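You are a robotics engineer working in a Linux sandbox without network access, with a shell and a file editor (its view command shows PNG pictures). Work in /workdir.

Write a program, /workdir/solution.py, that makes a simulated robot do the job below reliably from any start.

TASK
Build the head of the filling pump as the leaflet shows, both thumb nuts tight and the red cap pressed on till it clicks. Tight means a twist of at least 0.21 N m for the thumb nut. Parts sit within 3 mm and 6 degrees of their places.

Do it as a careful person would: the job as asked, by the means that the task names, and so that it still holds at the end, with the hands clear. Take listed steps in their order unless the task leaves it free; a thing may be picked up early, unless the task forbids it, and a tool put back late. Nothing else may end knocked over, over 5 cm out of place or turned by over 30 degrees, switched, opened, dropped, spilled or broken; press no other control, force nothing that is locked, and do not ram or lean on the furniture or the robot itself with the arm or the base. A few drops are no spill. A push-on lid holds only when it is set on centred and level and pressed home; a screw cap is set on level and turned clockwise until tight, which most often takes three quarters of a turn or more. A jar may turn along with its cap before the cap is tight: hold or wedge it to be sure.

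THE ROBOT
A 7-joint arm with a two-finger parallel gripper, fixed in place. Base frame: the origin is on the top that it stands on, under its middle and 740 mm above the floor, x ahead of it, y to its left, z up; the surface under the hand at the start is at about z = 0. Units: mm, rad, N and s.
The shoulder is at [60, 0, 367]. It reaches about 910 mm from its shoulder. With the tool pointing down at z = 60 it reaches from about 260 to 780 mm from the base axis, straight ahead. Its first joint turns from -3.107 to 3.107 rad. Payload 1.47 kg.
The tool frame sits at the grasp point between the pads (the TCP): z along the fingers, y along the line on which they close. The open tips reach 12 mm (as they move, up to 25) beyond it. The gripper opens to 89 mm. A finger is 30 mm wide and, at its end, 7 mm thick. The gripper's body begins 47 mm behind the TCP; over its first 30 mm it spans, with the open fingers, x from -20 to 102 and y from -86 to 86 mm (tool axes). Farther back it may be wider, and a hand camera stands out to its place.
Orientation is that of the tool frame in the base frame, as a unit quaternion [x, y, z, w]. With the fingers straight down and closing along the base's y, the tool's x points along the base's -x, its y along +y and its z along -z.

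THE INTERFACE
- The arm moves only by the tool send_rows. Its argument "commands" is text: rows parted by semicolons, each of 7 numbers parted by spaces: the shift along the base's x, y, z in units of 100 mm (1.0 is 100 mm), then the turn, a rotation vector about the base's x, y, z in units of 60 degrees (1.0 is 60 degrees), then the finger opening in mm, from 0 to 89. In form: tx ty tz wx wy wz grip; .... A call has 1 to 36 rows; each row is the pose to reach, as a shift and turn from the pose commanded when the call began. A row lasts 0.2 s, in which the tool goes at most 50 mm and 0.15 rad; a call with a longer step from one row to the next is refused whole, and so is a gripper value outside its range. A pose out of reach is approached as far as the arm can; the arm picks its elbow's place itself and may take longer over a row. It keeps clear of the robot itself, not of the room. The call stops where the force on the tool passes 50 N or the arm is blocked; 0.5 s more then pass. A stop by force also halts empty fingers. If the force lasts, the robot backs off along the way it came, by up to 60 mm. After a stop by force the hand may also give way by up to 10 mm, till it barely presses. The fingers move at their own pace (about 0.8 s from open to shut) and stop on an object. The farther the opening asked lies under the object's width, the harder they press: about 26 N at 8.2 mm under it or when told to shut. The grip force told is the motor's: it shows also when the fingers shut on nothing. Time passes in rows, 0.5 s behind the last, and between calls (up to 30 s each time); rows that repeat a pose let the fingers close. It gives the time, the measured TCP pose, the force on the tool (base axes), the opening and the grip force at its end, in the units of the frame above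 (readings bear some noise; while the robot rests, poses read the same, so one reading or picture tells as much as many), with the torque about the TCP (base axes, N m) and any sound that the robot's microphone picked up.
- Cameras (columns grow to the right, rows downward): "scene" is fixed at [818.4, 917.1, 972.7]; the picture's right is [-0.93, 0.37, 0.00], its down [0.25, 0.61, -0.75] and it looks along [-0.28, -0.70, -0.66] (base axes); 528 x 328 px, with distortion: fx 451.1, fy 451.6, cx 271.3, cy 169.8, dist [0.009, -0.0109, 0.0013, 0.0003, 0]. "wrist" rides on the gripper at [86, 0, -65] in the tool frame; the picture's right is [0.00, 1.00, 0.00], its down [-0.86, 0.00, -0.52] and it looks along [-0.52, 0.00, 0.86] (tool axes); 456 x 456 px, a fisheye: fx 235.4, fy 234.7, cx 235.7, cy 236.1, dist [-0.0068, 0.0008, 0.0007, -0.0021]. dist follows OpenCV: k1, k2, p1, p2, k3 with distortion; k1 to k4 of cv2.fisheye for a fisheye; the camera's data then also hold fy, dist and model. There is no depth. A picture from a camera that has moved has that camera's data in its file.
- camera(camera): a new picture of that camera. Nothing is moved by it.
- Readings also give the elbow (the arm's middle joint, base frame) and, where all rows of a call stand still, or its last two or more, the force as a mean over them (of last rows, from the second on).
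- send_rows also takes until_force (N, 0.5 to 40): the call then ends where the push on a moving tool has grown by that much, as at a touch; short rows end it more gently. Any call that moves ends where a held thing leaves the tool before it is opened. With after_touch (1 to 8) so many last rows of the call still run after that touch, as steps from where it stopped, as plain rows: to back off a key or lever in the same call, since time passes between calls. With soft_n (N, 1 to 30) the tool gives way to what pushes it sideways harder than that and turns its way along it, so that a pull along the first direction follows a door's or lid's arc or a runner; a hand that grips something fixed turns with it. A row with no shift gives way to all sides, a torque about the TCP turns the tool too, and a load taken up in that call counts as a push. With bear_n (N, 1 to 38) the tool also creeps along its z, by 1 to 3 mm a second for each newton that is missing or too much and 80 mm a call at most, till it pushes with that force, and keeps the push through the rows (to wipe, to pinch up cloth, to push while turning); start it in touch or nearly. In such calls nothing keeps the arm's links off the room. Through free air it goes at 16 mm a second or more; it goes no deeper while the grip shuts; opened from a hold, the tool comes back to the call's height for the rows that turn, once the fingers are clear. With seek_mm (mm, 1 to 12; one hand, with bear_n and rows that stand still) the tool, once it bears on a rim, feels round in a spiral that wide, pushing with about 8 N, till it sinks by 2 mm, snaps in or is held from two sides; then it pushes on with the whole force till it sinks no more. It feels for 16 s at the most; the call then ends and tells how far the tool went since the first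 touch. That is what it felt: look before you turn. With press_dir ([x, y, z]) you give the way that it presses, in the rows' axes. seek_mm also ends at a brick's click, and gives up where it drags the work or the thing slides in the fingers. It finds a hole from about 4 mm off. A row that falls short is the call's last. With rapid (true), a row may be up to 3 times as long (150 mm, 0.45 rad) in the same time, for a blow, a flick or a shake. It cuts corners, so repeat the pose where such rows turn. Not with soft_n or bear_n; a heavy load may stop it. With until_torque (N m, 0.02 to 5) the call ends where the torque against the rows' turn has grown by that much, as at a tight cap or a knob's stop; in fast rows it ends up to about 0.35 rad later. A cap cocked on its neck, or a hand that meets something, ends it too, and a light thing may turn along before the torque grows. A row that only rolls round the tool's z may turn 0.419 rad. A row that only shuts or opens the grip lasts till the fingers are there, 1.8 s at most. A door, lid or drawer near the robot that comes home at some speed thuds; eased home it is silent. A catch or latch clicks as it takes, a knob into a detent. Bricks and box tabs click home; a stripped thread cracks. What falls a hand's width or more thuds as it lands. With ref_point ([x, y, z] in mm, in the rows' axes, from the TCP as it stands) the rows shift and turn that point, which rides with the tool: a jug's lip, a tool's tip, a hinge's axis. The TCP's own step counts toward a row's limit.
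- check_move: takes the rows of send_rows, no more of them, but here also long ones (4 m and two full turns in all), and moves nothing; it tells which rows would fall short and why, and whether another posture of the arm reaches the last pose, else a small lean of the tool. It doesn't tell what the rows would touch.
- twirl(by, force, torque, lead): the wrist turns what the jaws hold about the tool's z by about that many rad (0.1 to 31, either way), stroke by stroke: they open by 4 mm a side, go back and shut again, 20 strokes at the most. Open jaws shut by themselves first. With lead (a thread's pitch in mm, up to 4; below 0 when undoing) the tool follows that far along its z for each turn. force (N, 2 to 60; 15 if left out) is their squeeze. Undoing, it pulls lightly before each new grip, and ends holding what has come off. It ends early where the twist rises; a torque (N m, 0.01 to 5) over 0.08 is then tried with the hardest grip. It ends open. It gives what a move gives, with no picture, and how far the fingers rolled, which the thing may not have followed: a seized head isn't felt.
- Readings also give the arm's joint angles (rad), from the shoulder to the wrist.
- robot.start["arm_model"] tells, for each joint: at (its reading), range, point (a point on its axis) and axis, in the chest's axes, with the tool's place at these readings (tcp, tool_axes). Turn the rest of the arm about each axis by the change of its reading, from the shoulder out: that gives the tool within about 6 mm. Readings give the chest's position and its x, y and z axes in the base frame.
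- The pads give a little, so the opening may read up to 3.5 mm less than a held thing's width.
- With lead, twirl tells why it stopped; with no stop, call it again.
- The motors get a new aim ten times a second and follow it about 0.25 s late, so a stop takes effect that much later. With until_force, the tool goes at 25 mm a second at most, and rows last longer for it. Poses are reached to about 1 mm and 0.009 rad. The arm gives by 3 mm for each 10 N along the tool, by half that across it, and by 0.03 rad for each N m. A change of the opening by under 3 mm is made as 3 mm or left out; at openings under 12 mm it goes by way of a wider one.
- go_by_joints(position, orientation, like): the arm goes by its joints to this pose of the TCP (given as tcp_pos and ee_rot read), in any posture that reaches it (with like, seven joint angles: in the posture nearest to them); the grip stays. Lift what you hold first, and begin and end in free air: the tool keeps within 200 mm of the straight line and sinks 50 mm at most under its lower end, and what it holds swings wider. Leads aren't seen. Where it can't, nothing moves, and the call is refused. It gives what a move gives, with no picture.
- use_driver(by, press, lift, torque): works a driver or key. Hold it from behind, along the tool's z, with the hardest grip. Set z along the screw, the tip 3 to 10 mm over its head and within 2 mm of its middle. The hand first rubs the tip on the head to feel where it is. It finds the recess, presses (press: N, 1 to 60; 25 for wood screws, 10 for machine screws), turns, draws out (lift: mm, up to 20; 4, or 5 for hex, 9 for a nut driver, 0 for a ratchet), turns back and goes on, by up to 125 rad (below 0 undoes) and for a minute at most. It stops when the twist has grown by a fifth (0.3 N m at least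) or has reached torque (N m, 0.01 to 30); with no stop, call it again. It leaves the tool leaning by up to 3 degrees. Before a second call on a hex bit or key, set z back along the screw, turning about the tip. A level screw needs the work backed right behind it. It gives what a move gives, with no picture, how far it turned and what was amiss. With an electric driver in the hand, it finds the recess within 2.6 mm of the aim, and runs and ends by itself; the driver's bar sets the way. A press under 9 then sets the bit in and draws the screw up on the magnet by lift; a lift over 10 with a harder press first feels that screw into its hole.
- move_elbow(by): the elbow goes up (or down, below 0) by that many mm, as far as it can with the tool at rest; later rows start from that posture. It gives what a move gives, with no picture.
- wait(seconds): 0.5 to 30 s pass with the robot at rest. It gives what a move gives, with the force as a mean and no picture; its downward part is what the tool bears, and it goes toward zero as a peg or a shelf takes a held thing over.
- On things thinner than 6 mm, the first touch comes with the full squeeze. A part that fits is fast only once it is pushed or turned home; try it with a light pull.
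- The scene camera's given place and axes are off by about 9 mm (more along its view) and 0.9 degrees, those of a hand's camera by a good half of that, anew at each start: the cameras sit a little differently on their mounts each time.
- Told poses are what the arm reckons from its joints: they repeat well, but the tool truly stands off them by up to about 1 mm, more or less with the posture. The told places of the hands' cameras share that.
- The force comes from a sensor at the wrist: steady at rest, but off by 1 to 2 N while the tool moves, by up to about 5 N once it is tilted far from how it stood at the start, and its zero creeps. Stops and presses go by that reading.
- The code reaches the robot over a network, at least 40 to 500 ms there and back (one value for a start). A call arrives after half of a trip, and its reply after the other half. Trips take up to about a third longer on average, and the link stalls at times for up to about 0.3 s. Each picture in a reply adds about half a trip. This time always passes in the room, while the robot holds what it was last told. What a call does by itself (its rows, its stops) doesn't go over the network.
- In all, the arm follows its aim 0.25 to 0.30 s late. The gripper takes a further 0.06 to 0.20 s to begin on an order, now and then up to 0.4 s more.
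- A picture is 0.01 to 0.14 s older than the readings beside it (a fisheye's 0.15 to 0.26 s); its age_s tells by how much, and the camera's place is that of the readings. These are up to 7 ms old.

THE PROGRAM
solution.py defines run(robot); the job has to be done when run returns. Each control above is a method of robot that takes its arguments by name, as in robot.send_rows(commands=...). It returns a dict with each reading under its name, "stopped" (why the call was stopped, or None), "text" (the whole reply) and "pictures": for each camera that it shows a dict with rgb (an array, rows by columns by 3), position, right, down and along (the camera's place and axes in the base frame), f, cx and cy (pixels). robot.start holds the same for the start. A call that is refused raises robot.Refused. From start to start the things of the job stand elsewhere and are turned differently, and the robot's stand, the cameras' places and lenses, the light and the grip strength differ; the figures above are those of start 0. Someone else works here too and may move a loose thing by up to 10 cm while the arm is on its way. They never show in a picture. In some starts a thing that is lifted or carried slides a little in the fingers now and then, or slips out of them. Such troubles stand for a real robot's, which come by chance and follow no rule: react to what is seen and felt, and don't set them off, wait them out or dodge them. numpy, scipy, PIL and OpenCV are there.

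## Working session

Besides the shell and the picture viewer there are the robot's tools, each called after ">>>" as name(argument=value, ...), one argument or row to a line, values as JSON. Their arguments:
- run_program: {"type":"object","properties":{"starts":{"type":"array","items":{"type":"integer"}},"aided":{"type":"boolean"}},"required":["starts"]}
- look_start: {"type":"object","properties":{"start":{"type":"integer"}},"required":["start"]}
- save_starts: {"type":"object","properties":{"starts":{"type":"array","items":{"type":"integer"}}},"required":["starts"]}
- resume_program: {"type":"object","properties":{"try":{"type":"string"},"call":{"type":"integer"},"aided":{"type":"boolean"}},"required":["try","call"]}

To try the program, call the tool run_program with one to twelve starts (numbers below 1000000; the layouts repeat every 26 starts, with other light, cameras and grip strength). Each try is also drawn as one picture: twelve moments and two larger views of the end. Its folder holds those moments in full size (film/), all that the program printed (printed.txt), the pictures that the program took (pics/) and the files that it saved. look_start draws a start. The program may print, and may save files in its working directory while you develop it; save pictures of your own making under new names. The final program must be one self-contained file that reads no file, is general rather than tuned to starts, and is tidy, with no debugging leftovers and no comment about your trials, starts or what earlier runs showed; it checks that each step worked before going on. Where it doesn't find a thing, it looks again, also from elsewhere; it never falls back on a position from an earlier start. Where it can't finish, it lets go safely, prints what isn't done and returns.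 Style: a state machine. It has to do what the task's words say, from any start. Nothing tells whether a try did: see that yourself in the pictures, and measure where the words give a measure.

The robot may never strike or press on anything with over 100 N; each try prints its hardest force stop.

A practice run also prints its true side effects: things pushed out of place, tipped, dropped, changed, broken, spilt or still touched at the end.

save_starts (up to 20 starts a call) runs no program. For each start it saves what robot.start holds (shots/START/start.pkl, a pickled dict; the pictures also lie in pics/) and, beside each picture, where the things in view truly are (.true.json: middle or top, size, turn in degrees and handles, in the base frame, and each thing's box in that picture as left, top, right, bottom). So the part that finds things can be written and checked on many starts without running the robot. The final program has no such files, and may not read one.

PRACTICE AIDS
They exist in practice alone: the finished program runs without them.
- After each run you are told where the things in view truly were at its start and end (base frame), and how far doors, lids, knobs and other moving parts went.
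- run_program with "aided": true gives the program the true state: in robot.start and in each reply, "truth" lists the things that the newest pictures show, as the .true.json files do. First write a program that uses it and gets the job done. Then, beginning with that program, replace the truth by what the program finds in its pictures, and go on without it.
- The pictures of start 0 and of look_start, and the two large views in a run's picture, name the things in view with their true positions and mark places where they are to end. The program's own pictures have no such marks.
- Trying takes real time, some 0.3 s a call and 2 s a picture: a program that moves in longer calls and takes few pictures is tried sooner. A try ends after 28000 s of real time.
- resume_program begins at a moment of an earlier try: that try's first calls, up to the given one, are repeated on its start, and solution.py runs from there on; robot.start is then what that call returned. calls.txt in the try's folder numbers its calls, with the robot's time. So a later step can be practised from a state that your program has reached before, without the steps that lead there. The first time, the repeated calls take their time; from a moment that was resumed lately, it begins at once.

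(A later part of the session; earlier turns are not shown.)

```bash
cd /workdir && cat src/00_head.py src/10_geometry.py src/15_shapes.py src/17_parts.py src/20_view.py
```

```text
import collections
import contextlib
import functools
import itertools

import cv2
import numpy as np
from scipy import ndimage, optimize
from scipy.spatial.transform import Rotation

# ---------------------------------------------------------------- geometry

UP = np.array([0.0, 0.0, 1.0])


def unit(v):
    v = np.asarray(v, float)
    return v / np.maximum(np.linalg.norm(v, axis=-1, keepdims=True), 1e-9)


def wrap(angle, period=2 * np.pi):
    return (angle + period / 2) % period - period / 2


def turn(vector):
    return Rotation.from_rotvec(vector).as_matrix()


def polar(radius, angle, z=0.0):
    angle = np.asarray(angle, float)
    return np.stack([radius * np.cos(angle), radius * np.sin(angle), z + 0 * angle], -1)


class Pose:
    """A rigid frame: origin p and axes R (as columns)."""

    def __init__(self, p=(0, 0, 0), R=None):
        self.p = np.array(p, float)
        self.R = np.eye(3) if R is None else np.array(R, float)

    @staticmethod
    def flat(x, y, z=0.0, yaw=0.0):
        return Pose((x, y, z), turn(UP * yaw))

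    def __matmul__(self, other):
        return Pose(self(other.p), self.R @ other.R)

    def __call__(self, points):
        return np.asarray(points, float) @ self.R.T + self.p

    def local(self, points):
        return (np.asarray(points, float) - self.p) @ self.R

    def inverse(self):
        return Pose(-self.p @ self.R, self.R.T)

    def shifted(self, by):
        return Pose(self.p + by, self.R)

    def nudged(self, step):
        """This frame shifted by step[:3] and turned by step[3:], both in its own axes."""
        return self @ Pose(step[:3], turn(step[3:]))

    def apart(self, other):
        """Distance and angle to another frame."""
        return np.linalg.norm(self.p - other.p), Rotation.from_matrix(self.R.T @ other.R).magnitude()

    @property
    def yaw(self):
        return np.arctan2(self.R[1, 0], self.R[0, 0])

    @property
    def lean(self):
        return np.arccos(np.clip(self.R[2, 2], -1, 1))


def between(a, b, share):
    twist = Rotation.from_matrix(b.R @ a.R.T).as_rotvec()
    return Pose(a.p + share * (b.p - a.p), turn(share * twist) @ a.R)


def strides(start, end, length, angle=0.06):
    """The frames that lead from start to end in steps of at most this length and angle."""
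    count = int(np.max(np.divide(start.apart(end), (length, angle)))) + 1
    return [between(start, end, (i + 1) / count) for i in range(count)]


def spread(low, high, count):
    count = max(1, int(count))
    return low + (high - low) * (np.arange(count) + 0.5) / count


def edge_rows(points, tangents, beside):
    """Edges are rows of a point, its tangent and a small step off the solid's flank."""
    return np.stack(np.broadcast_arrays(points, tangents, beside), 1)


class Block:
    """A box between limits on the axes of a frame; `edges` names those that pictures show."""

    def __init__(self, xs, ys, zs, frame=Pose(), edges="top side foot"):
        low, high = np.sort([xs, ys, zs]).T
        self.frame = frame @ Pose((low + high) / 2)
        self.half = (high - low) / 2
        self.shown = edges.split()

    def distance(self, points):
        x, y, z = np.moveaxis(np.abs(self.frame.local(points)) - self.half, -1, 0)
        outside = np.hypot(np.hypot(np.maximum(x, 0), np.maximum(y, 0)), np.maximum(z, 0))
        return outside + np.minimum(np.maximum(np.maximum(x, y), z), 0)

    def hides(self, points, eye):
        start, ways = self.frame.local(eye), (points - eye) @ self.frame.R + 1e-9
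        a, b = (-self.half - start) / ways, (self.half - start) / ways
        enter = functools.reduce(np.maximum, np.minimum(a, b).T, 0).T
        leave = functools.reduce(np.minimum, np.maximum(a, b).T, 1).T
        return enter < leave - 0.003

    def edges(self, eye, spacing):
        rows = []
        for axis in range(3):
            steps = spread(-1, 1, 2 * self.half[axis] / spacing)
            for signs in itertools.product((-1, 1), repeat=2):
                corner = np.insert(np.array(signs, float), axis, 0)
                if eye is None or ("foot", "side", "top")[int(corner[2]) + 1] in self.shown:
                    along = np.eye(3)[axis]
                    points = self.frame((corner + steps[:, None] * along) * self.half)
                    rows.append(edge_rows(points, self.frame.R @ along, self.frame.R @ (corner * [0.8, 0.8, -0.3])))
        return rows


class Round:
    """An upright cylinder, with a bore if given, or a sector of one around the +y direction."""

    def __init__(self, x, y, radius, zs, bore=0.0, span=np.pi, edges="top side foot"):
        self.centre = np.array([x, y, 0.0])
        self.radius, self.zs, self.bore, self.span = radius, zs, bore, span
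        self.shown = edges.split()

    def distance(self, points):
        q = points - self.centre
        r = np.hypot(q[..., 0], q[..., 1])
        across = np.maximum(r - self.radius, self.bore - r) if self.bore else r - self.radius
        if self.span < np.pi:
            across = np.maximum(across, (np.abs(np.arctan2(q[..., 0], q[..., 1])) - self.span) * r)
        along = np.maximum(q[..., 2] - self.zs[1], self.zs[0] - q[..., 2])
        return np.hypot(np.maximum(across, 0), np.maximum(along, 0)) + np.minimum(np.maximum(across, along), 0)

    def hides(self, points, eye):
        start, ways = eye - self.centre, points - eye + 1e-9
        flat = (ways[..., :2] ** 2).sum(-1)
        nearest = -(ways[..., :2] @ start[:2]) / flat
        half = np.sqrt(np.maximum(nearest ** 2 + ((self.radius - 0.15) ** 2 - start[:2] @ start[:2]) / flat, 0))
        a, b = ((z - start[2]) / ways[..., 2] for z in self.zs)
        enter = np.maximum(np.maximum(nearest - half, np.minimum(a, b)), 0)
        leave = np.minimum(np.minimum(nearest + half, np.maximum(a, b)), 0.997)
        hidden = enter < leave
        if self.bore:
            steps = np.linspace(enter[hidden], leave[hidden], 14)[1:-1, :, None]
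            hidden[hidden] = self.distance(eye + steps * ways[hidden]).min(0) < -0.15
        return hidden

    def edges(self, eye, spacing):
        rows = []
        for end, z, inward in (("foot", self.zs[0], 0.3), ("top", self.zs[1], -0.3)):
            for radius, outward in ((self.radius, 0.8), (self.bore, -0.8)):
                if radius and (eye is None or end in self.shown):
                    a = np.pi / 2 + spread(-self.span, self.span, max(12, 2 * self.span * radius / spacing))
                    rows.append(edge_rows(self.centre + polar(radius, a, z), polar(1, a + np.pi / 2),
                                          polar(outward, a, inward)))
        flanks = np.pi / 2 + spread(-self.span, self.span, 6) if eye is None else self.horizon(eye)
        heights = spread(*self.zs, np.ptp(self.zs) / spacing)[:, None] * UP
        return rows + [edge_rows(self.centre + polar(self.radius, a) + heights, UP, polar(0.8, a)) for a in flanks]

    def horizon(self, eye):
        """The angles at which the flank turns away from the eye, and those at which polished metal shows streaks."""
        dx, dy, _ = eye - self.centre
        half = np.arccos(min(1, self.radius / max(np.hypot(dx, dy), 1e-6)))
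        if "side" not in self.shown or half < 0.5:
            return []
        shares = np.outer((1, 0.4, 0.13) if "streaks" in self.shown else 1, (-1, 1)).ravel()
        return [a for a in np.arctan2(dy, dx) + shares * half if abs(wrap(a - np.pi / 2)) <= self.span]


class Shape:
    """A union of solids, in its own frame."""

    def __init__(self, *solids, spacing=2.5):
        self.solids, self.spacing = solids, spacing
        wires = [np.concatenate(solid.edges(None, 5.0)) for solid in solids]
        self.all_edges = np.concatenate(wires)
        self.wire = self.all_edges[:, 0].copy()
        self.boxes = [(edges[:, 0].min(0) - 1, edges[:, 0].max(0) + 1) for edges in [self.all_edges, *wires]]
        self.middle = np.mean(self.boxes[0], axis=0)
        self.radius = np.linalg.norm(self.wire - self.middle, axis=1).max()

    def nearest(self, points, enough):
        """The least distance of the points, counted up to `enough`."""
        for solid, (low, high) in zip([None, *self.solids], self.boxes):
            x, y, z = (np.abs(points - (low + high) / 2) < (high - low) / 2 + enough).T
            near = points[x & y & z]
            if solid is None:
                points = near
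            elif len(near):
                enough = min(enough, solid.distance(near).min())
            if not len(points):
                break
        return enough

    def distance(self, points):
        return np.min([solid.distance(points) for solid in self.solids], axis=0)

    def hides(self, points, eye):
        return np.any([solid.hides(points, eye) for solid in self.solids], axis=0)

    def edges(self, eye):
        """The edges that show from the eye: not hidden, and not buried where two solids join."""
        edges = np.concatenate([rows for solid in self.solids for rows in solid.edges(eye, self.spacing)])
        edges = edges[self.distance(edges[:, 0] + edges[:, 2]) > -0.1]
        return edges[~self.hides(edges[:, 0], eye)]


class Body:
    """A shape at a place."""

    def __init__(self, shape, pose=Pose()):
        self.shape, self.pose = shape, pose

    @property
    def middle(self):
        return self.pose(self.shape.middle)

    def distance(self, points):
        return self.shape.distance(self.pose.local(points))

    def hides(self, points, eye):
        rays, line = unit(points - eye), self.middle - eye
        hidden = line @ line - np.maximum(rays @ line, 0) ** 2 < (self.shape.radius + 1) ** 2
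        if hidden.any():
            hidden[hidden] = self.shape.hides(self.pose.local(points[hidden]), self.pose.local(eye))
        return hidden

    def clearance(self, other, enough):
        """The free distance to another body, counted up to `enough`."""
        if np.linalg.norm(self.middle - other.middle) < self.shape.radius + other.shape.radius + enough:
            for a, b in ((self, other), (other, self)):
                enough = b.shape.nearest((b.pose.inverse() @ a.pose)(a.shape.wire), enough)
        return enough
# ---------------------------------------------------------------- what things look like

SOCKETS = np.radians([-90, 30, 150])
SOCKET_RADIUS = 26.0
STUDS = (-66.0, 66.0)
FRAME_Y = -64.0
DECK = 70.0
DISC = 76.0
COVER_TOP = 6.0
NUT_WIDTH = 28.5
SIDES = (-1, 1)

CASE = Block((-98.7, 98.7), (-83.6, 83.6), (0, DECK), edges="top")
CASE_CORNERS = np.array([(x, y, 0) for x in (-100, 100) for y in (-85, 85)])
HOUSING = Shape(
    CASE,
    Block((-121, 121), (-13, 13), (0, 7), edges=""),
    Round(0, 0, 37, (DECK, DISC), edges="top"),
    *[Round(*polar(SOCKET_RADIUS, a)[:2], 8.5, (DISC, 86), bore=5.3, edges="top side") for a in SOCKETS],
    Round(0, 0, 5, (DISC, 149), edges="side"),
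    *[Round(x, 0, 3.6, (DECK, 150.5), edges="top side") for x in STUDS],
    *[Block((-38.3, 38.3), (FRAME_Y + 9.5 * s, FRAME_Y + 12.5 * s), (DECK, 78.5), edges="top") for s in SIDES],
    *[Block((35.3 * s, 38.3 * s), (FRAME_Y - 12.5, FRAME_Y + 12.5), (DECK, 78.5), edges="top") for s in SIDES],
    spacing=4.0)
LEAFLET = Shape(Block((-210, 210), (0, 326), (-2, 0), Pose((0, -95.5, 1), turn([0.95, 0, 0])), edges="top"),
                spacing=10.0)
BACKDROP = Shape(Block((-900, 900), (390, 400), (0, 900)))
STAND = Shape(Block((-135, 140), (-130, 215), (75, 100)), Round(0, 40, 120, (0, 75)), Round(-95, 175, 65, (100, 900)))
COLUMN = Shape(Round(60, 0, 88, (100, 430)))
ROBOT = [Body(STAND), Body(COLUMN)]

PIN_HOLES = (-40.0, 0.0, 40.0)
PIN_FOOT = 4.0
PIN_BLOCK = Shape(Block((-60, 60), (-18, 18), (0, 16)), spacing=4.0)
PIN = Shape(Round(0, 0, 5, (1, 43), edges="top side foot streaks"), Round(0, 0, 4, (0, 44), edges="top foot"), spacing=2.0)
ROLLER = Shape(Round(0, 0, 13, (0, 22), bore=5.2))
STAR = Shape(Round(0, 0, 12, (0, 18), bore=5.2),
             *[Round(*polar(SOCKET_RADIUS, a)[:2], 9.6, (0, 8), bore=5.2) for a in SOCKETS],
             *[Block((9, 19), (-6, 6), (0, 8), Pose.flat(0, 0, 0, a), edges="top foot") for a in SOCKETS])
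TRACK = Shape(Round(0, 0, 57, (0, 58), bore=43, span=np.pi / 2),
              *[Round(x, 0, 12, (0, 58), bore=4.6) for x in STUDS], spacing=4.0)
GUIDE = Shape(Block((-35, 35), (-9, 9), (0, 22)), Block((-18.2, 18.2), (-9, 9), (22, 42), edges="top side"),
              *[Block((26 * s, 35 * s), (-9, 9), (22, 42), edges="top side") for s in SIDES])
LUGS = Shape(*[Block((-6, 6), (27 * s, 55 * s), (6, 20)) for s in SIDES])
COVER = Shape(Block((-84, 84), (-60, 60), (0, COVER_TOP), edges="top"), *LUGS.solids, spacing=4.0)
NUT = Shape(Round(0, 0, 14.5, (6, 16), bore=3.6), Round(0, 0, 8, (0, 6), bore=3.6, edges="side foot"))
CAP = Shape(Round(0, 0, 11, (0, 16.5), bore=5.0), Round(0, 0, 8.5, (16.5, 20), edges="top"))


def fingertip(gap):
    """How far the fingertips reach beyond the TCP at an opening."""
    return np.sqrt(55 ** 2 - ((gap - 18) / 2) ** 2) - 30.0


def fingertip_corners(gap):
    return [(x, y * s, fingertip(gap)) for x in (-15.5, 15.5) for y in (gap / 2, gap / 2 + 7) for s in SIDES]


PALM = [Block((-23, 23), (-55, 55), (-78, -46)), Block((-42, 42), (-56, 56), (-165, -76)),
        Block((-62, -34), (-22, 22), (-129, -84)), Block((-49, 49), (-49, 49), (-250, -165))]
CAMERA = [Block((70, 118), (-21, 21), (-111, -62)), Block((37, 104), (-16, 16), (-144, -91))]


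@functools.cache
def hand_at(gap, camera=True):
    """The hand in the tool's frame, opened by a whole number of millimetres."""
    pad, tip = gap / 2, fingertip(gap)
    steps = ((15.5, 7, tip - 10, tip), (16, 14, tip - 42, tip - 10), (15, 28, tip - 54, tip - 42),
             (15, 41, tip - 66, tip - 54), (15, min(52, 88 - pad), -95, tip - 66))
    fingers = [Block((-x, x), (pad * s, (pad + thick) * s), zs) for x, thick, *zs in steps for s in SIDES]
    return Shape(*fingers, *PALM, *CAMERA * camera)
# ---------------------------------------------------------------- the parts

QUARTER = np.pi / 2
PAD_HALF = 15.0
PICK_ROOM = 12.0
RELEASE_ROOM = 8.0

# Fingers closing along `yaw` on an upright line at x, y that reaches over zs, where the part is that wide;
# margins: how near to the pads' edge that line may come, where their middle cannot get to it.
Pinch = collections.namedtuple("Pinch", "x y yaw width zs cost margins", defaults=[0.0, (1.0, 3.5, 5.5, 9.0)])
# The tool's frame in the part's.
Grip = collections.namedtuple("Grip", "tool width cost")


class Kind:
    """A sort of part: how it looks, how it may lie and how it may be held.

    folds: how often it repeats in a full turn, 0 if it is round. tint: the logarithms of its brightness,
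    red to green and blue to green against the table's, then how far brightness and hue may stray.
    tumbles: the turns that bring it from upright to its other ways of lying. least_support: how well
    pictures must bear out its edges for it to be there.
    """

    def __init__(self, name, shape, folds, tint, pinches=(), tumbles=(), reversible=False, painted=None,
< truncated lines 344-406 >
... self.pose.lean < 0.05

    def resembles(self, other, distance, angle):
        """Whether the other lies within this distance and angle of it, turned alike or so that it looks alike."""
        axes = np.array([self.pose.R @ alike.R for alike in self.kind.alike])
        cosines = (axes * other.pose.R).sum(1)[:, 0 if self.kind.folds else 2:].min(1)
        return np.linalg.norm(self.middle - other.middle) < distance and cosines.max() > np.cos(angle)


ON_SIDE, ON_END, OVER, TIPPING = (QUARTER, 0, 0), (0, QUARTER, 0), (np.pi, 0, 0), (-1.15, 0, 0)
BLOCK_KIND = Kind("pin block", PIN_BLOCK, 2, (-0.8, -0.04, 0.06, 0.3, 0.1))
PIN_KIND = Kind("roller pin", PIN, 0, (0.0, -0.02, 0.03, 1.0, 0.08),
                [Pinch(0, 0, 0, 10, (18, 43)), Pinch(0, 0, 0, 10, (31, 43), 0.5, ())],
                [ON_SIDE], reversible=True, least_support=0.17)
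ROLLER_KIND = Kind("roller", ROLLER, 0, (0.2, 0.02, -0.05, 0.3, 0.06), [Pinch(0, 0, 0, 26, (0, 22))],
                   [ON_SIDE], reversible=True)
STAR_KIND = Kind("rotor star", STAR, 3, (-0.65, -0.44, 0.47, 0.6, 0.2),
                 [Pinch(0, 0, 0, 24, (8, 18)), Pinch(0, -SOCKET_RADIUS, 0, 19.2, (0, 8), 2.0)], [TIPPING, OVER])
TRACK_KIND = Kind("curved track", TRACK, 1, (-0.85, 0.0, 0.02, 0.35, 0.1),
                  [Pinch(*polar(49, a)[:2], a, 16, (28, 58), 2 * abs(a - QUARTER), ())
                   for a in QUARTER + np.array([0, -0.4, 0.4, -0.8, 0.8])], [ON_SIDE], reversible=True)
GUIDE_KIND = Kind("tube guide", GUIDE, 2, (-0.45, -0.55, -0.36, 0.6, 0.2),
                  [Pinch(0, 0, QUARTER, 18, (14, 42), 0, ()), Pinch(0, 0, 0, 70, (14, 42), 0.3, (9.0,))],
                  [ON_SIDE, OVER, ON_END])
COVER_KIND = Kind("cover", COVER, 2, (-0.28, 0.44, -0.49, 0.6, 0.2),
                  [Pinch(0, 41, 0, 12, (6, 20), 0, ()), Pinch(0, 41, QUARTER, 28, (6, 20), 0.5, ())], painted=LUGS)
NUT_KIND = Kind("thumb nut", NUT, 0, (0.0, -0.01, 0.03, 1.0, 0.07), [Pinch(0, 0, 0, NUT_WIDTH, (6, 16))], [ON_SIDE, OVER])
CAP_KIND = Kind("red cap", CAP, 0, (-0.45, 0.72, -0.04, 0.6, 0.22), [Pinch(0, 0, 0, 22, (0, 16.5))], [ON_SIDE, OVER])

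KINDS = [BLOCK_KIND, ROLLER_KIND, STAR_KIND, TRACK_KIND, GUIDE_KIND, COVER_KIND, NUT_KIND, CAP_KIND, PIN_KIND]

# The leaflet's steps: a part's seat in the housing's frame, how far above it the part first meets its
# guides, and how far above it the part comes to rest before it is screwed or pressed home.
Step = collections.namedtuple("Step", "kind seat rim rest", defaults=[0.0])
STEPS = [
    *[Step(PIN_KIND, Pose(polar(SOCKET_RADIUS, a, 75)), 11) for a in SOCKETS],
    *[Step(ROLLER_KIND, Pose(polar(SOCKET_RADIUS, a, 86)), 33) for a in SOCKETS],
    Step(STAR_KIND, Pose((0, 0, 108)), 41),
    Step(TRACK_KIND, Pose((0, 0, DECK)), 80.5),
    Step(GUIDE_KIND, Pose((0, FRAME_Y, DECK)), 8.5),
    Step(COVER_KIND, Pose((0, 0, 128)), 22.5),
    *[Step(NUT_KIND, Pose((x, 0, 134)), 16.5, 7.2) for x in STUDS],
    Step(CAP_KIND, Pose((0, 0, 136)), 13, 10),
]
# ---------------------------------------------------------------- pictures

def gradient_of(image):
    return np.stack([cv2.Sobel(image, cv2.CV_32F, *order, scale=0.125) for order in ((1, 0), (0, 1))], -1)


def edge_field(gradient, usable):
    """Edges as complex numbers: the angle is twice the gradient's, the length nears 1 on a clear edge."""
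    tensor = ((gradient[..., 0] + 1j * gradient[..., 1]) ** 2).mean(-1)
    grain = np.median(np.abs(tensor[usable])) if usable.any() else 0.0
    return (tensor / (np.abs(tensor) + 4 + 8 * grain)).astype(np.complex64)


def facing(normals):
    """The factors that turn the edge field into its accord with these normals."""
    return (normals[..., 0] - 1j * normals[..., 1]) ** 2


class View:
    """One picture of the hand's camera. Its frame is the told one, corrected by the camera's true mounting."""

    def __init__(self, picture, tool, gap, mount):
        self.rgb = picture["rgb"].astype(np.float32)
        self.focal = np.array([picture["f"], picture.get("fy", picture["f"])])
        self.middle = np.array([picture["cx"], picture["cy"]])
        self.size = np.array(self.rgb.shape[1::-1])
        self.dist = picture["dist"]
        axes = np.stack([picture["right"], picture["down"], picture["along"]], 1)
        self.told = Pose(picture["position"], Rotation.from_matrix(axes).as_matrix())
        self.tool, self.mount = tool, mount
        self.hand = Body(hand_at(round(gap), camera=False), tool)
        self.smooth = cv2.GaussianBlur(np.sqrt(self.rgb + 4) * 22, (0, 0), 0.6)
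        self.open_part = np.zeros(self.rgb.shape[:2], bool)
        self.open_part[self.size[1] // 7:self.size[1] * 4 // 7, self.size[0] // 7:self.size[0] * 6 // 7] = True
        self.edges = self.novel = edge_field(gradient_of(self.smooth), self.open_part)
        self.ground = np.median(self.rgb[self.open_part], axis=0)

    @property
    def pose(self):
        return self.told.nudged(self.mount)

    def pixels(self, points, pose=None):
        x, y, z = np.moveaxis((pose or self.pose).local(points), -1, 0)
        r = np.maximum(np.hypot(x, y), 1e-9)
        angle = np.minimum(np.arctan2(r, z), 1.5)
        scale = angle * np.polyval([*self.dist[3::-1], 1], angle * angle) / r
        return np.stack([x * scale, y * scale], -1) * self.focal + self.middle

    def sees(self, points, bodies=()):
        pixels, eye = self.pixels(points), self.pose.p
        seen = ((pixels > 3) & (pixels < self.size - 4)).all(-1)
        seen &= np.linalg.norm(pixels - self.middle, axis=-1) < 0.52 * self.size[0]
        for body in [self.hand, *bodies]:
            seen &= ~body.hides(points, eye)
        return seen

    @staticmethod
    def sample(image, pixels):
        layers = np.atleast_3d(image).view(np.float32)
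        flat = pixels.astype(np.float32).reshape(-1, 2)
        padded = np.pad(flat, ((0, 512 - len(flat) % 512), (0, 0))).reshape(-1, 512, 2)
        values = cv2.remap(layers, padded, None, cv2.INTER_LINEAR).reshape(-1, layers.shape[2])[:len(flat)]
        return values.view(image.dtype).reshape(*pixels.shape[:-1], *image.shape[2:])

    def find_edges(self, pixels, normals, reach):
        """Along each normal: the offset of the likeliest edge, and its strength."""
        offsets = np.arange(-reach - 1, reach + 1.01, 0.5)
        profile = self.sample(self.smooth, pixels[:, None] + normals[:, None] * offsets[:, None])
        slope = np.sqrt(((profile[:, 2:] - profile[:, :-2]) ** 2).mean(-1))
        inner = slope[:, 1:-1]
        peak = (inner >= slope[:, :-2]) & (inner > slope[:, 2:])
        weight = np.exp(-0.5 * (offsets[2:-2] / (0.6 * reach)) ** 2)
        best = np.argmax(peak * np.sqrt(inner) * weight, 1)
        rows = np.arange(len(best))
        a, b, c = (slope[rows, best + i] for i in range(3))
        shift = 0.25 * (a - c) / np.minimum(a - 2 * b + c, -1e-6)
        return offsets[best + 2] + np.clip(shift, -0.25, 0.25), b * peak[rows, best]

    def outline(self, body, others=()):
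        """The body's edges, in its own frame, that this picture should show."""
        edges = body.shape.edges(body.pose.local(self.pose.p))
        return edges[self.sees(body.pose(edges[:, 0]), others)]

    def discount(self, bodies):
        """Keeps as novel only those edges that are no soft shadows and that none of these bodies accounts for."""
        fresh = np.ones_like(self.rgb[..., :1])
        around = [offset for offset in itertools.product(range(-3, 4), repeat=2) if np.hypot(*offset) < 3.7]
        for body in bodies:
            edges = np.concatenate([body.shape.all_edges, body.shape.edges(body.pose.local(self.pose.p))])
            pixels, normals = self.trace(edges[self.sees(body.pose(edges[:, 0]), bodies)], body.pose)
            x, y = np.round(pixels[:, None] + around).astype(int).T
            alike = (self.edges[y, x] * facing(normals)).real > 0.2 * np.abs(self.edges[y, x])
            fresh[y[alike], x[alike]] = 0
        gradient, fresh = gradient_of(self.smooth), fresh[..., None]
        soft = fresh / (1 + (gradient ** 2).sum((2, 3), keepdims=True) / 200) ** 2
        shading, share = (ndimage.gaussian_filter(image, (3, 3, 0, 0)) for image in (gradient * soft, soft))
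        self.novel = edge_field(fresh * (gradient - shading / (share + 0.01)), self.open_part)

    def trace(self, edges, pose, camera=None):
        """Where edges fall in the picture, and their normals there."""
        pixels = self.pixels(pose(edges[:, 0]), camera)
        along = unit(self.pixels(pose(edges[:, 0] + 0.1 * edges[:, 1]), camera) - pixels)
        return pixels, along[:, ::-1] * [-1, 1]

    def accord(self, pixels, normals, field=None):
        """From -1 to 1: how clearly the picture has edges with these normals at these pixels."""
        return (self.sample(self.edges if field is None else field, pixels) * facing(normals)).real

    def agreement(self, body, others=()):
        return self.accord(*self.trace(self.outline(body, others), body.pose))

    def closure(self, body, others):
        """How far the picture has the body's outline on all sides alike, and how much of it lies in sight."""
        whole = len(body.shape.edges(body.pose.local(self.pose.p)))
        edges = self.outline(body, others)
        pixels, normals = self.trace(edges, body.pose)
        outward = np.sign(((self.pixels(body.pose(edges[:, 0] + edges[:, 2])) - pixels) * normals).sum(1))
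        accord = self.accord(pixels, normals, self.novel)
        return (accord.sum() - np.linalg.norm((accord * outward) @ normals)) / whole, len(edges) / whole


def settle(shape, views, frames, play, others, reaches):
    """Fits figures, each free by about its `play`, so that the shape's edges fall on those in the views.

    frames(figures, view) gives the shape's frame and the camera's.
    """
    figures, ones = np.zeros(len(play)), np.eye(len(play))
    outlines = [view.outline(Body(shape, frames(figures, view)[0]), others) for view in views]
    for reach in reaches:
        slopes, offsets, trust = [], [], []
        for view, edges in zip(views, outlines):
            pixels, normals = view.trace(edges, *frames(figures * play, view))
            offset, strength = view.find_edges(pixels, normals, reach)
            moved = [frames((figures + 0.01 * one) * play, view) for one in ones]
            slopes.append(np.stack([100 * ((view.pixels(pose(edges[:, 0]), camera) - pixels) * normals).sum(1)
                                    for pose, camera in moved], 1))
            offsets.append(offset)
            trust.append(np.clip(strength / 15, 0, 1) ** 2)
        slopes, offsets, trust = map(np.concatenate, (slopes, offsets, trust))
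        step = np.zeros(len(play))
        for scale in (reach, reach / 2, reach / 4, reach / 5):
            weights = trust / (1 + ((offsets - slopes @ step) / scale) ** 2)
            step = np.linalg.solve((slopes.T * weights) @ slopes + ones, (slopes.T * weights) @ offsets - figures)
        figures += step
    return figures * play


class Chart:
    """Views laid flat onto level planes over a square of the table, and merged."""

    COARSE = 4

    def __init__(self, views, centre, reach, cell, bodies):
        self.views, self.cell, self.bodies = views, cell, bodies
        self.count = int(2 * reach / cell / self.COARSE + 1)
        self.corner = np.asarray(centre[:2]) - (self.count * self.COARSE - 1) * cell / 2
        self.layers = {}

    def points(self, z=0.0, every=1):
        steps = (np.arange(self.count * self.COARSE // every) * every + (every - 1) / 2) * self.cell
        x, y = np.meshgrid(self.corner[0] + steps, self.corner[1] + steps)
        return np.dstack([x, y, np.full_like(x, z)])

    def layer(self, z):
        """At this height: the edge field, the colour against the table's, and where any view sees."""
        if z not in self.layers:
            self.layers = {**dict(list(self.layers.items())[-15:]), z: self.lay(z)}
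        return self.layers[z]

    def lay(self, z):
        points, size = self.points(z, self.COARSE), (self.count * self.COARSE,) * 2
        edges, colour, total = 0, 0, 1e-6
        for view in self.views:
            ray = view.pose.p - points
            sharpness = view.sees(points, self.bodies) * 300 ** 3 * np.abs(ray[..., 2]) / (ray * ray).sum(-1) ** 2
            weight = cv2.resize(sharpness.astype(np.float32), size)
            pixels = cv2.resize(view.pixels(points).astype(np.float32), size)
            flat = cv2.GaussianBlur(cv2.remap(view.smooth, pixels, None, cv2.INTER_LINEAR), (0, 0), 0.6)
            edges = edges + weight * edge_field(gradient_of(flat), weight > 0)
            colour = colour + weight[..., None] * cv2.remap(view.rgb, pixels, None, cv2.INTER_LINEAR) / view.ground
            total = total + weight
        return ndimage.gaussian_filter(edges / total, 0.6), colour / total[..., None], total > 1e-3

    def matches(self, shape, rest, period, wanted, count):
        """The best places for the shape, resting so, among the cells that are wanted: (score, frame) pairs."""
        edges = shape.edges(rest.local(1e4 * UP))
        edges = edges[shape.distance(edges[:, 0] - edges[:, 2] + 6 * rest.R[2]) > 0]
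        points, tangents = rest(edges[:, 0]), edges[:, 1] @ rest.R.T
        chosen = np.flatnonzero(np.abs(tangents[:, 2]) < 0.9)
        chosen = chosen[spread(0, len(chosen), min(len(chosen), 80)).astype(int)]
        heights, layers = np.unique(4 * np.round(points[chosen, 2] / 4), return_inverse=True)
        places = (points[chosen, 0] + 1j * points[chosen, 1]) / self.cell
        across = -facing(unit(tangents[chosen, :2]))
        border = int(np.abs(places).max() + 2)
        fields = np.pad([self.layer(z)[0] for z in heights], ((0, 0), (border, border), (border, border)))
        rows, columns = np.nonzero(wanted)
        cells = (rows + border) * fields.shape[2] + columns + border
        best, yaws = np.zeros(wanted.shape), np.zeros(wanted.shape)
        for yaw in spread(0, period, period * np.abs(places).max() / 1.5):
            turned = np.round(places * np.exp(1j * yaw))
            offsets = ((layers * fields.shape[1] + turned.imag) * fields.shape[2] + turned.real).astype(int)
            phases = (across * np.exp(-2j * yaw) / len(across)).astype(np.complex64)
            score = np.concatenate([(fields.ravel()[some[:, None] + offsets] @ phases).real
                                    for some in np.array_split(cells, len(cells) // 4000 + 1)])
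            better = score > best[rows, columns]
            best[rows[better], columns[better]], yaws[rows[better], columns[better]] = score[better], yaw
        rows, columns = np.nonzero((best == ndimage.maximum_filter(best, int(16 / self.cell))) & (best > 0.05))
        ranked = sorted(zip(best[rows, columns], rows, columns), reverse=True)[:count]
        return [(score, Pose.flat(*self.corner + self.cell * np.array([column, row]), 0, yaws[row, column]) @ rest)
                for score, row, column in ranked]
```

```bash
cd /workdir && cat src/25_finding.py src/55_table.py
```

```text
# ---------------------------------------------------------------- finding things

def slid(pose, figures):
    """A frame shifted over the table and turned about the upright."""
    return Pose(pose.p + [figures[0], figures[1], 0], turn(UP * figures[2]) @ pose.R)


def fit_on_level(shape, pose, views, others, play=(4, 4, 0.1), reaches=(4, 3, 2, 1.5, 1.5)):
    return slid(pose, settle(shape, views, lambda figures, view: (slid(pose, figures), view.pose), play, others, reaches))


def support(body, views, others):
    """How well the views bear the body's edges out (-1 to 1), and how many edge points they show."""
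    agreement = np.concatenate([view.agreement(body, others) for view in views])
    return agreement.sum() / (len(agreement) + 5), len(agreement)


def find_housing(views, centre, reach, cell):
    chart = Chart(views, centre, reach, cell, ROBOT)
    edges, _, seen = chart.layer(DISC)
    busy = ndimage.uniform_filter(np.abs(edges), int(60 / cell)) > 0.2
    found = chart.matches(HOUSING, Pose(), 2 * np.pi, busy & seen, 1)
    return Body(HOUSING, found[0][1]) if found and found[0][0] > 0.27 else None


def calibrate(spot, near, far):
    """The least support of the near views, and the housing's frame and camera's mounting that make all views agree."""
    play = np.array([10, 10, 0.1, 4, 4, 4, 0.008, 0.008, 0.008])
    marks = HOUSING.wire[::20]
    singles = [(view, body.pose) for view in near if (body := find_housing([view], spot, 150, 2.0))]
    groups = [[(view, other) for view, other in singles if np.all(np.less(pose.apart(other), (35, 0.25)))]
              for _, pose in singles]
    if not groups:
        return 0.0, None, None
    group = max(groups, key=len)
    targets = [(view, view.pixels(pose(marks), view.told)) for view, pose in group]

    def frames(figures, view):
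        return slid(group[0][1], figures), view.told.nudged(figures[3:])

    def misfit(figures, depth):
        misses = [3 * figures / play, [100 * (figures[5] - depth)]]
        for view, pixels in targets:
            pose, camera = frames(figures, view)
            misses.append(0.2 * (view.pixels(pose(marks), camera) - pixels).ravel())
        return np.concatenate(misses)

    def refined(figures, views):
        for reaches in ((5, 4, 3, 3), (3, 2, 2, 1.5)):
            figures = figures + settle(HOUSING, views, lambda f, view: frames(figures + f, view), play, ROBOT, reaches)
        return figures

    def clarity(figures):
        housing = Body(HOUSING, slid(group[0][1], figures))
        return min(view.accord(*view.trace(view.outline(housing), *frames(figures, view))).mean() for view in near)

    rough = [optimize.least_squares(misfit, depth * np.eye(9)[5], x_scale=play, loss="soft_l1", args=[depth]).x
             for depth in range(-21, 22, 7)]
    best = refined(max((refined(figures, near) for figures in rough), key=clarity), near + far)
    return clarity(best), slid(group[0][1], best), best[3:]


def find_leaflet(views, housing):
    chart = Chart(views, housing.pose((0, 200, 0)), 450, 4.0, [housing])
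    behind = housing.pose.local(chart.points())
    wanted = (np.abs(behind[..., 0]) < 220) & (np.abs(behind[..., 1] - 290) < 90)
    found = chart.matches(LEAFLET, Pose.flat(0, 0, 0, housing.pose.yaw - 0.4), 0.8, wanted, 4)
    bodies = [Body(LEAFLET, fit_on_level(LEAFLET, pose, views, [housing])) for _, pose in found]
    return max(bodies, key=lambda body: support(body, views, [housing])[0], default=None)


def belief(part, views, others):
    """From 0 to about 0.8: how well the views show this part here, by its edges and its colour."""
    kind, colours = part.kind, []
    for view in views:
        edges = view.outline(Body(kind.painted, part.pose), others)
        pixels = view.pixels(part.pose([edges[:, 0] - 3 * edges[:, 2], edges[:, 0] + 16 * edges[:, 2]]))
        colours.append(view.sample(view.rgb, pixels) / view.ground)
    likeness = kind.likeness(np.concatenate(colours, 1))
    inside, around = likeness.sum(1) / (likeness.shape[1] + 1)
    blurred = max(0, around - max(0.45, kind.likeness(np.ones(3))))
    closed, shown = np.transpose([view.closure(part, others) for view in views])
    return closed @ shown / max(shown @ shown, 1) * np.clip(0.25 + 1.5 * inside, 0, 1) * max(0, 1 - 3 * blurred)


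def weigh(parts, views, others):
    """(belief, part) pairs for rivals of one kind; one that accounts for fewer edges than another counts for less."""
    counts = [sum(len(part.shape.edges(part.pose.local(view.pose.p))) for view in views) for part in parts]
    return [(belief(part, views, others) * np.sqrt(count / max(counts)), part) for count, part in zip(counts, parts)]


def search_upright(kind, rest, chart, count):
    """The likeliest parts of this kind that stand upright on the table."""
    edges, colour, _ = chart.layer(4 * np.round(kind.painted.wire[:, 2].max() / 4))
    cue = ndimage.uniform_filter(kind.likeness(colour) * np.abs(edges), int(2 * kind.painted.radius / chart.cell))
    period = 2 * np.pi / kind.folds if kind.folds else 0
    if kind.shape.radius > 30:
        cue[1::2] = cue[:, 1::2] = 0
    wanted = cue > max(0.01, np.sort(cue, None)[-min(cue.size, 20000 if period else 80000)])
    return [Part(kind, fit_on_level(kind.shape, pose, chart.views, chart.bodies))
            for _, pose in chart.matches(kind.shape, rest, period, wanted, count)]


def suspects(kind, views, centre, bodies, count):
    """Points near something to lie on, at which the views agree on novel edges of this kind's colour."""
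    steps, radius = np.arange(-240, 241, 5.0), kind.shape.radius
    points = np.stack(np.meshgrid(centre[0] + steps, centre[1] + steps, np.arange(6, 180, 7.0)), -1).reshape(-1, 3)
    busy = [body for body in bodies if body.shape in (LEAFLET, BACKDROP, STAND, COLUMN)]
    room = points[:, 2].copy()
    for body in bodies:
        near = np.linalg.norm(points - body.middle, axis=1) < body.shape.radius + radius
        distance = body.distance(points[near])
        room[near] = np.minimum(room[near], np.where(distance < 15, -radius, np.inf) if body in busy else distance)
    points = points[(room > 6 - radius / 4) & (room < 0.8 * radius)]
    logs, shown = -np.linalg.norm(points[:, :2] - centre[:2], axis=1) / 150, 0
    for view in views:
        colour = ndimage.maximum_filter(kind.likeness(cv2.blur(view.rgb, (3, 3)) / view.ground), 5)
        cue = np.abs(view.novel) ** 2 * (0.1 + colour)
        for size in (1.2 * radius, 0.6 * radius):
            cue = ndimage.uniform_filter(cue, int(size))
        eye = view.pose.p
        behind = eye + (points - eye) * eye[2] / np.maximum(eye[2] - points[:, 2:], 20)
        seen = view.sees(points, [body for body in bodies if body.shape is HOUSING]) & view.sees(behind, busy)
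        logs, shown = logs + seen * np.log(view.sample(cue.astype(np.float32), view.pixels(points)) + 0.005), shown + seen
    merit = (logs + np.log(0.02)) / (shown + 1)
    points, picks = points[np.argsort(-merit)[:20000]][np.sort(merit)[::-1][:20000] > np.log(0.02)], []
    while len(points) and len(picks) < count:
        picks.append(points[0])
        points = points[np.linalg.norm(points - points[0], axis=1) > 0.8 * radius]
    return picks


def orient(kind, views, spot):
    """For each attitude of the kind, its best frame near the spot by the novel edges: (score, frame) pairs."""
    shape, step = kind.shape, max(1.5, kind.shape.radius / 14)
    shifts = step * np.array(list(itertools.product(range(-8, 9), repeat=3)))
    windows = []
    for view in [view for view in views if view.sees(spot[None])[0]]:
        moves = np.round(view.pixels(spot + shifts) - view.pixels(spot)).astype(int)
        moves, which = np.unique(moves @ [1, view.size[0]], return_inverse=True)
        windows.append((view, ndimage.gaussian_filter(view.novel, step / 2).ravel(), moves, which))
    found = []
    for axes in kind.attitudes:
        pose, total = Pose(spot - axes @ shape.middle, axes), np.zeros(len(shifts))
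        for view, field, moves, which in windows:
            edges = shape.edges(pose.local(view.pose.p))
            pixels, normals = view.trace(edges[spread(0, len(edges), 60).astype(int)], pose)
            cells = np.round(pixels).astype(int) @ [1, view.size[0]]
            accord = (field.take(moves[:, None] + cells, mode="clip") @ facing(normals).astype(np.complex64)).real / 60
            total += (accord[which] - 0.1) * np.sqrt(len(edges))
        found.append((total.max(), pose.shifted(shifts[np.argmax(total)])))
    return sorted(found, key=lambda pair: -pair[0])


def fit_freely(shape, pose, views, others):
    middle = pose @ Pose(shape.middle)

    def frames(figures, view):
        return middle.nudged(figures) @ Pose(-shape.middle), view.pose

    return frames(settle(shape, views, frames, (2, 2, 2, 0.1, 0.1, 0.1), others, (4, 3, 2, 1.5, 1.5)), views[0])[0]


def laid_flat(part, bodies):
    """The frame of the nearest of a part's rests, on the face that it nearly lies on."""
    ups = [part.pose.R @ (rest @ alike).R[2] for rest in part.kind.rests for alike in part.kind.alike]
    axes = Rotation.align_vectors(UP, max(ups, key=lambda up: up[2]))[0].as_matrix() @ part.pose.R
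    flat = Body(part.shape, Pose(part.middle - axes @ part.shape.middle, axes))
    drops = np.arange(-4, 4, 0.1)
    plumb = flat.middle * [1, 1, 0] + (lowest(flat) - drops[:, None]) * UP
    solid = np.min([plumb[:, 2], *(body.distance(plumb) for body in bodies)], axis=0) < 0
    return flat.pose.shifted(-drops[np.argmax(solid)] * (solid.any() > solid[0]) * UP)


def search_fallen(kind, views, spots, bodies):
    """The likeliest ways for a part of this kind to lie near these spots, flat or leaning on something."""
    tried, parts = [], []
    found = sorted((pair for spot in spots for pair in orient(kind, views, spot)), key=lambda pair: -pair[0])
    for score, pose in found:
        part = Part(kind, pose)
        if score < max(1, 0.5 * found[0][0]) or len(tried) == 7:
            break
        if not any(part.resembles(other, 0.4 * kind.shape.radius, 0.55) for other in tried):
            tried.append(part)
            free = Part(kind, fit_freely(kind.shape, pose, views, bodies))
            flat = Part(kind, fit_on_level(kind.shape, laid_flat(free, bodies), views, bodies))
            parts += [flat] * bool(min(lowest(flat), room_round(flat, bodies, 3.0)) < 2)
            parts += [free] * bool(room_round(free, bodies, 3.0) < 2.5 and not free.resembles(flat, 6, 0.14))
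    return parts


def fit_closely(kind, start, views, others):
    """The part fitted very near this frame, as (support, frame); a round part keeps its axes."""
    figures = settle(kind.shape, views, lambda f, view: (slid(start, f).shifted(f[3] * UP), view.pose),
                     (0.7, 0.7, 0.03 if kind.folds else 1e-4, 0.4), others, (4, 3, 2, 1.5))
    body = Body(kind.shape, slid(start, figures).shifted(figures[3] * UP))
    return support(body, views, others)[0], body.pose


def fit_in_hand(kind, hold, view, others):
    """The held part's frame in the tool's, allowing for its having slid down or, held by its hub, turned."""
    pose = view.tool @ hold
    steady = fit_closely(kind, pose, [view], others)
    twists = np.arange(-0.6, 0.61, 0.1) if kind is STAR_KIND and steady[0] < 0.5 else [0]
    best = max((fit_closely(kind, slid(pose, (0, 0, twist)).shifted(-slide * UP), [view], others)
                for twist in twists for slide in (0, *range(4, 17, 2))), key=lambda fit: fit[0])
    return view.tool.inverse() @ (best if best[0] > max(steady[0] + 0.08, 0.3) else steady)[1]
# ---------------------------------------------------------------- the state of the table

FOUND = 0.33
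HINTED = 0.2
NEAR = 45.0
ARRIVAL = 180.0
SHORT_DROP = 5.0
SEARCH_SPOTS = [SHOULDER * [1, 1, 0] + polar(radius, angle) for radius, widest, count in ((330, 2.6, 6), (600, 1.9, 8))
                for angle in spread(-widest, widest, count)]


def pins_in(block):
    return [Part(PIN_KIND, block.pose @ Pose((x, 0, PIN_FOOT))) for x in PIN_HOLES]


class Table:
    """What is known to stand where."""

    def __init__(self):
        self.housing = None
        self.fixed, self.loose, self.fitted = list(ROBOT), [], []
        self.occupied, self.pins_in_block = [], len(PIN_HOLES)
        self.hints, self.inspected, self.mistaken = [], [], []

    def bodies(self, *but):
        return [body for body in self.fixed + self.loose + self.fitted if body not in but]

    def of_kind(self, kind):
        return [part for part in self.loose if part.kind is kind]

    def missing(self, kind):
        needed = 1 if kind is BLOCK_KIND else sum(step.kind is kind for step in STEPS[len(self.fitted):])
        if kind is PIN_KIND and not self.of_kind(BLOCK_KIND):
            needed -= self.pins_in_block
        return needed - len(self.of_kind(kind))

    def wanted(self):
        return [kind for kind in KINDS if self.missing(kind) > 0]

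    def holder(self, part):
        """The block that a pin stands in; any other part goes by itself."""
        blocks = self.of_kind(BLOCK_KIND) if part.kind is PIN_KIND else []
        return next((block for block in blocks if block.distance(part.pose([0 * UP, 44 * UP])).min() < -2), part)

    def group(self, part):
        """The part, and the pins that stand in it."""
        return [other for other in self.loose if self.holder(other) is part]

    def add(self, part, views):
        self.pins_in_block += self.holder(part) is not part
        self.loose.append(part)
        self.occupied.append(part.middle)
        if part.kind is BLOCK_KIND:
            self.loose += sorted(pins_in(part), key=lambda pin: -support(pin, views, [part])[0])[:self.pins_in_block]

    def take(self, part):
        self.pins_in_block -= self.holder(part) is not part
        self.loose.remove(part)

    def forget(self, part):
        part = self.holder(part)
        self.loose = [other for other in self.loose if self.holder(other) is not part]
        self.suspect(part.kind, part.middle)

    def suspect(self, kind, spot):
        """Notes that a part of this kind has been lost over this spot, so that all places are worth a look anew."""
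        plumb = np.linspace(spot, spot * [1, 1, 0], 60)
        room = np.min([plumb[:, 2], *(body.distance(plumb) for body in self.bodies())], axis=0)
        self.hints.append((1.0, kind, plumb[np.argmax(room < 12)]))
        self.inspected.clear()

    def next_spot(self):
        """Where to look for missing parts: where there was a hint of one, then all round. None if nowhere."""
        self.hints = sorted((hint for hint in self.hints if hint[1] in self.wanted()), key=lambda hint: -hint[0])
        last = self.inspected[0] if self.inspected else self.housing.pose.p
        all_round = sorted(SEARCH_SPOTS, key=lambda spot: np.linalg.norm(spot - last)) if self.wanted() else []
        for spot in [spot for _, _, spot in self.hints] + all_round:
            spot = spot + DECK * (self.housing.distance(spot + 5 * UP) < 0) * UP
            if all(np.linalg.norm(spot - other) > NEAR for other in self.inspected):
                self.inspected.append(spot)
                return spot
        return None

    def sight_upright(self, views):
        """The missing parts that views of the whole table may show, as (certainty, part) pairs."""
        chart, rest = Chart(views, (250, 0), 800, 2.0, self.bodies()), Pose(R=self.housing.pose.R)
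        return [(belief(part, views, chart.bodies), part)
                for kind in self.wanted() for part in search_upright(kind, rest, chart, self.missing(kind) + 4)]

    def sight_around(self, views, spot):
        """The missing parts that near views of a spot may show, lying any way, as (certainty, part) pairs."""
        bodies, found = self.bodies(), []
        for view in views:
            view.discount(bodies)
        chart, rest = Chart(views, spot, 200, 1.5, bodies), Pose(R=self.housing.pose.R)
        for kind in self.wanted():
            seated = [Part(kind, self.housing.pose @ step.seat.shifted(step.rest * UP))
                      for step in STEPS[len(self.fitted):] if step.kind is kind is STEPS[len(self.fitted)].kind]
            seated += [pin for block in self.of_kind(BLOCK_KIND) for pin in pins_in(block) if kind is PIN_KIND]
            seated = [part for part in seated if np.linalg.norm(part.middle - spot) < NEAR]
            spots = suspects(kind, views, spot, bodies, 4) + [part.middle + 4 * UP for part in seated]
            parts = seated + search_upright(kind, rest, chart, 2) + search_fallen(kind, views, spots, bodies)
            found += [(1.5 * certainty, part) for certainty, part in weigh(parts, views, bodies)]
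            found += [(0.41 * support(part, views, bodies)[0] / kind.least_support, part) for part in seated]
        return found

    def take_stock(self, sightings, views, spot=None):
        """Adds the parts that are clearly sighted, near the spot if given, and returns them; others become hints."""
        known, hinted = list(self.loose), []
        sightings = [(certainty - 0.2 * sum(part.resembles(other, 8, 0.2) for other in self.mistaken), part)
                     for certainty, part in sightings]
        for certainty, part in sorted(sightings, key=lambda pair: -pair[0]):
            others = self.bodies(self.holder(part)) + hinted
            twins = any(np.linalg.norm(part.middle - other.middle) < 8 for other in self.loose + hinted)
            if certainty > HINTED and self.missing(part.kind) > 0 and not twins and room_round(part, others, 1.0) > -2.5:
                if certainty > FOUND and (spot is None or np.linalg.norm(part.middle - spot) < NEAR + 5):
                    self.add(part, views)
                else:
                    hinted.append(part)
                    self.hints.append((certainty, part.kind, part.middle))
        return [part for part in self.loose if part not in known]

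    def follow(self, part, view):
        """Fits a loose part to a near view anew. False if the view shows that it is not there."""
        part = self.holder(part)
        others = self.bodies(part)
        whole = len(part.shape.edges(part.pose.local(view.pose.p)))
        if np.linalg.norm(view.pose.p - part.middle) > 380 or len(view.outline(part, others)) < 0.4 * whole:
            return True
        play = (4, 4, 0.1 if part.kind.folds else 1e-4)
        there = Part(part.kind, fit_on_level(part.shape, part.pose, [view], others, play, (6, 4, 3, 2, 1.5, 1.5)))
        if support(there, [view], others)[0] < part.kind.least_support:
            self.forget(part)
            return False
        change = there.pose @ part.pose.inverse()
        for moved in self.group(part):
            moved.pose = change @ moved.pose
        return True

    def review(self, view):
        """Follows all loose parts in a view. True if none has left its place."""
        return all([self.follow(part, view) for part in [part for part in self.loose if self.holder(part) is part]])

    def spare_places(self, part, rest):
        """Frames in which the part rests so on open table, among where things have stood and in easy reach."""
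        corners = np.array([0 * UP, *self.occupied, *self.housing.pose(CASE_CORNERS)], np.float32)
        hull, others, radius = cv2.convexHull(corners[:, :2].copy()), self.bodies(part), part.shape.radius
        spots = np.concatenate([SHOULDER * [1, 1, 0] + polar(r, np.arange(-1.7, 1.7, 0.06)) for r in range(300, 601, 25)])
        spots = spots[[cv2.pointPolygonTest(hull, spot[:2].tolist(), True) > radius / 3 for spot in spots]]
        room = np.min([body.distance(spots + z * UP) for body in others for z in (10, 80)], axis=0)
        merit = np.minimum(room - radius, 110) - 0.06 * np.linalg.norm(spots - part.middle, axis=1)
        chosen = [part.middle]
        for spot in spots[np.argsort(-merit)]:
            if len(chosen) < 4 and all(np.linalg.norm(spot - other) > 60 for other in chosen):
                chosen.append(spot)
        frames = [Pose.flat(*spot[:2], SHORT_DROP, yaw) @ rest @ alike for spot in chosen[1:]
                  for yaw in spread(0, 2 * np.pi, 12) for alike in part.kind.alike[::1 if part.kind.folds else 12]]
        return [frame for frame in frames if room_round(Body(part.shape, frame), others, 13.0) > 12]

    def seats(self, step):
        """The frames that a step's part may have in its seat, and how high over them it arrives."""
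        return [self.housing.pose @ step.seat @ alike for alike in step.kind.alike], ARRIVAL - step.seat.p[2]

    def when_needed(self, part):
        """The step for which the part is last needed, and the other bodies that will be there by then."""
        index = max(i for i, step in enumerate(STEPS) if step.kind is part.kind)
        built = [Part(step.kind, self.housing.pose @ step.seat) for step in STEPS[:index]]
        return STEPS[index], self.fixed + built + [other for other in self.loose
                                                   if other.kind not in [step.kind for step in STEPS[:index + 1]]]
```

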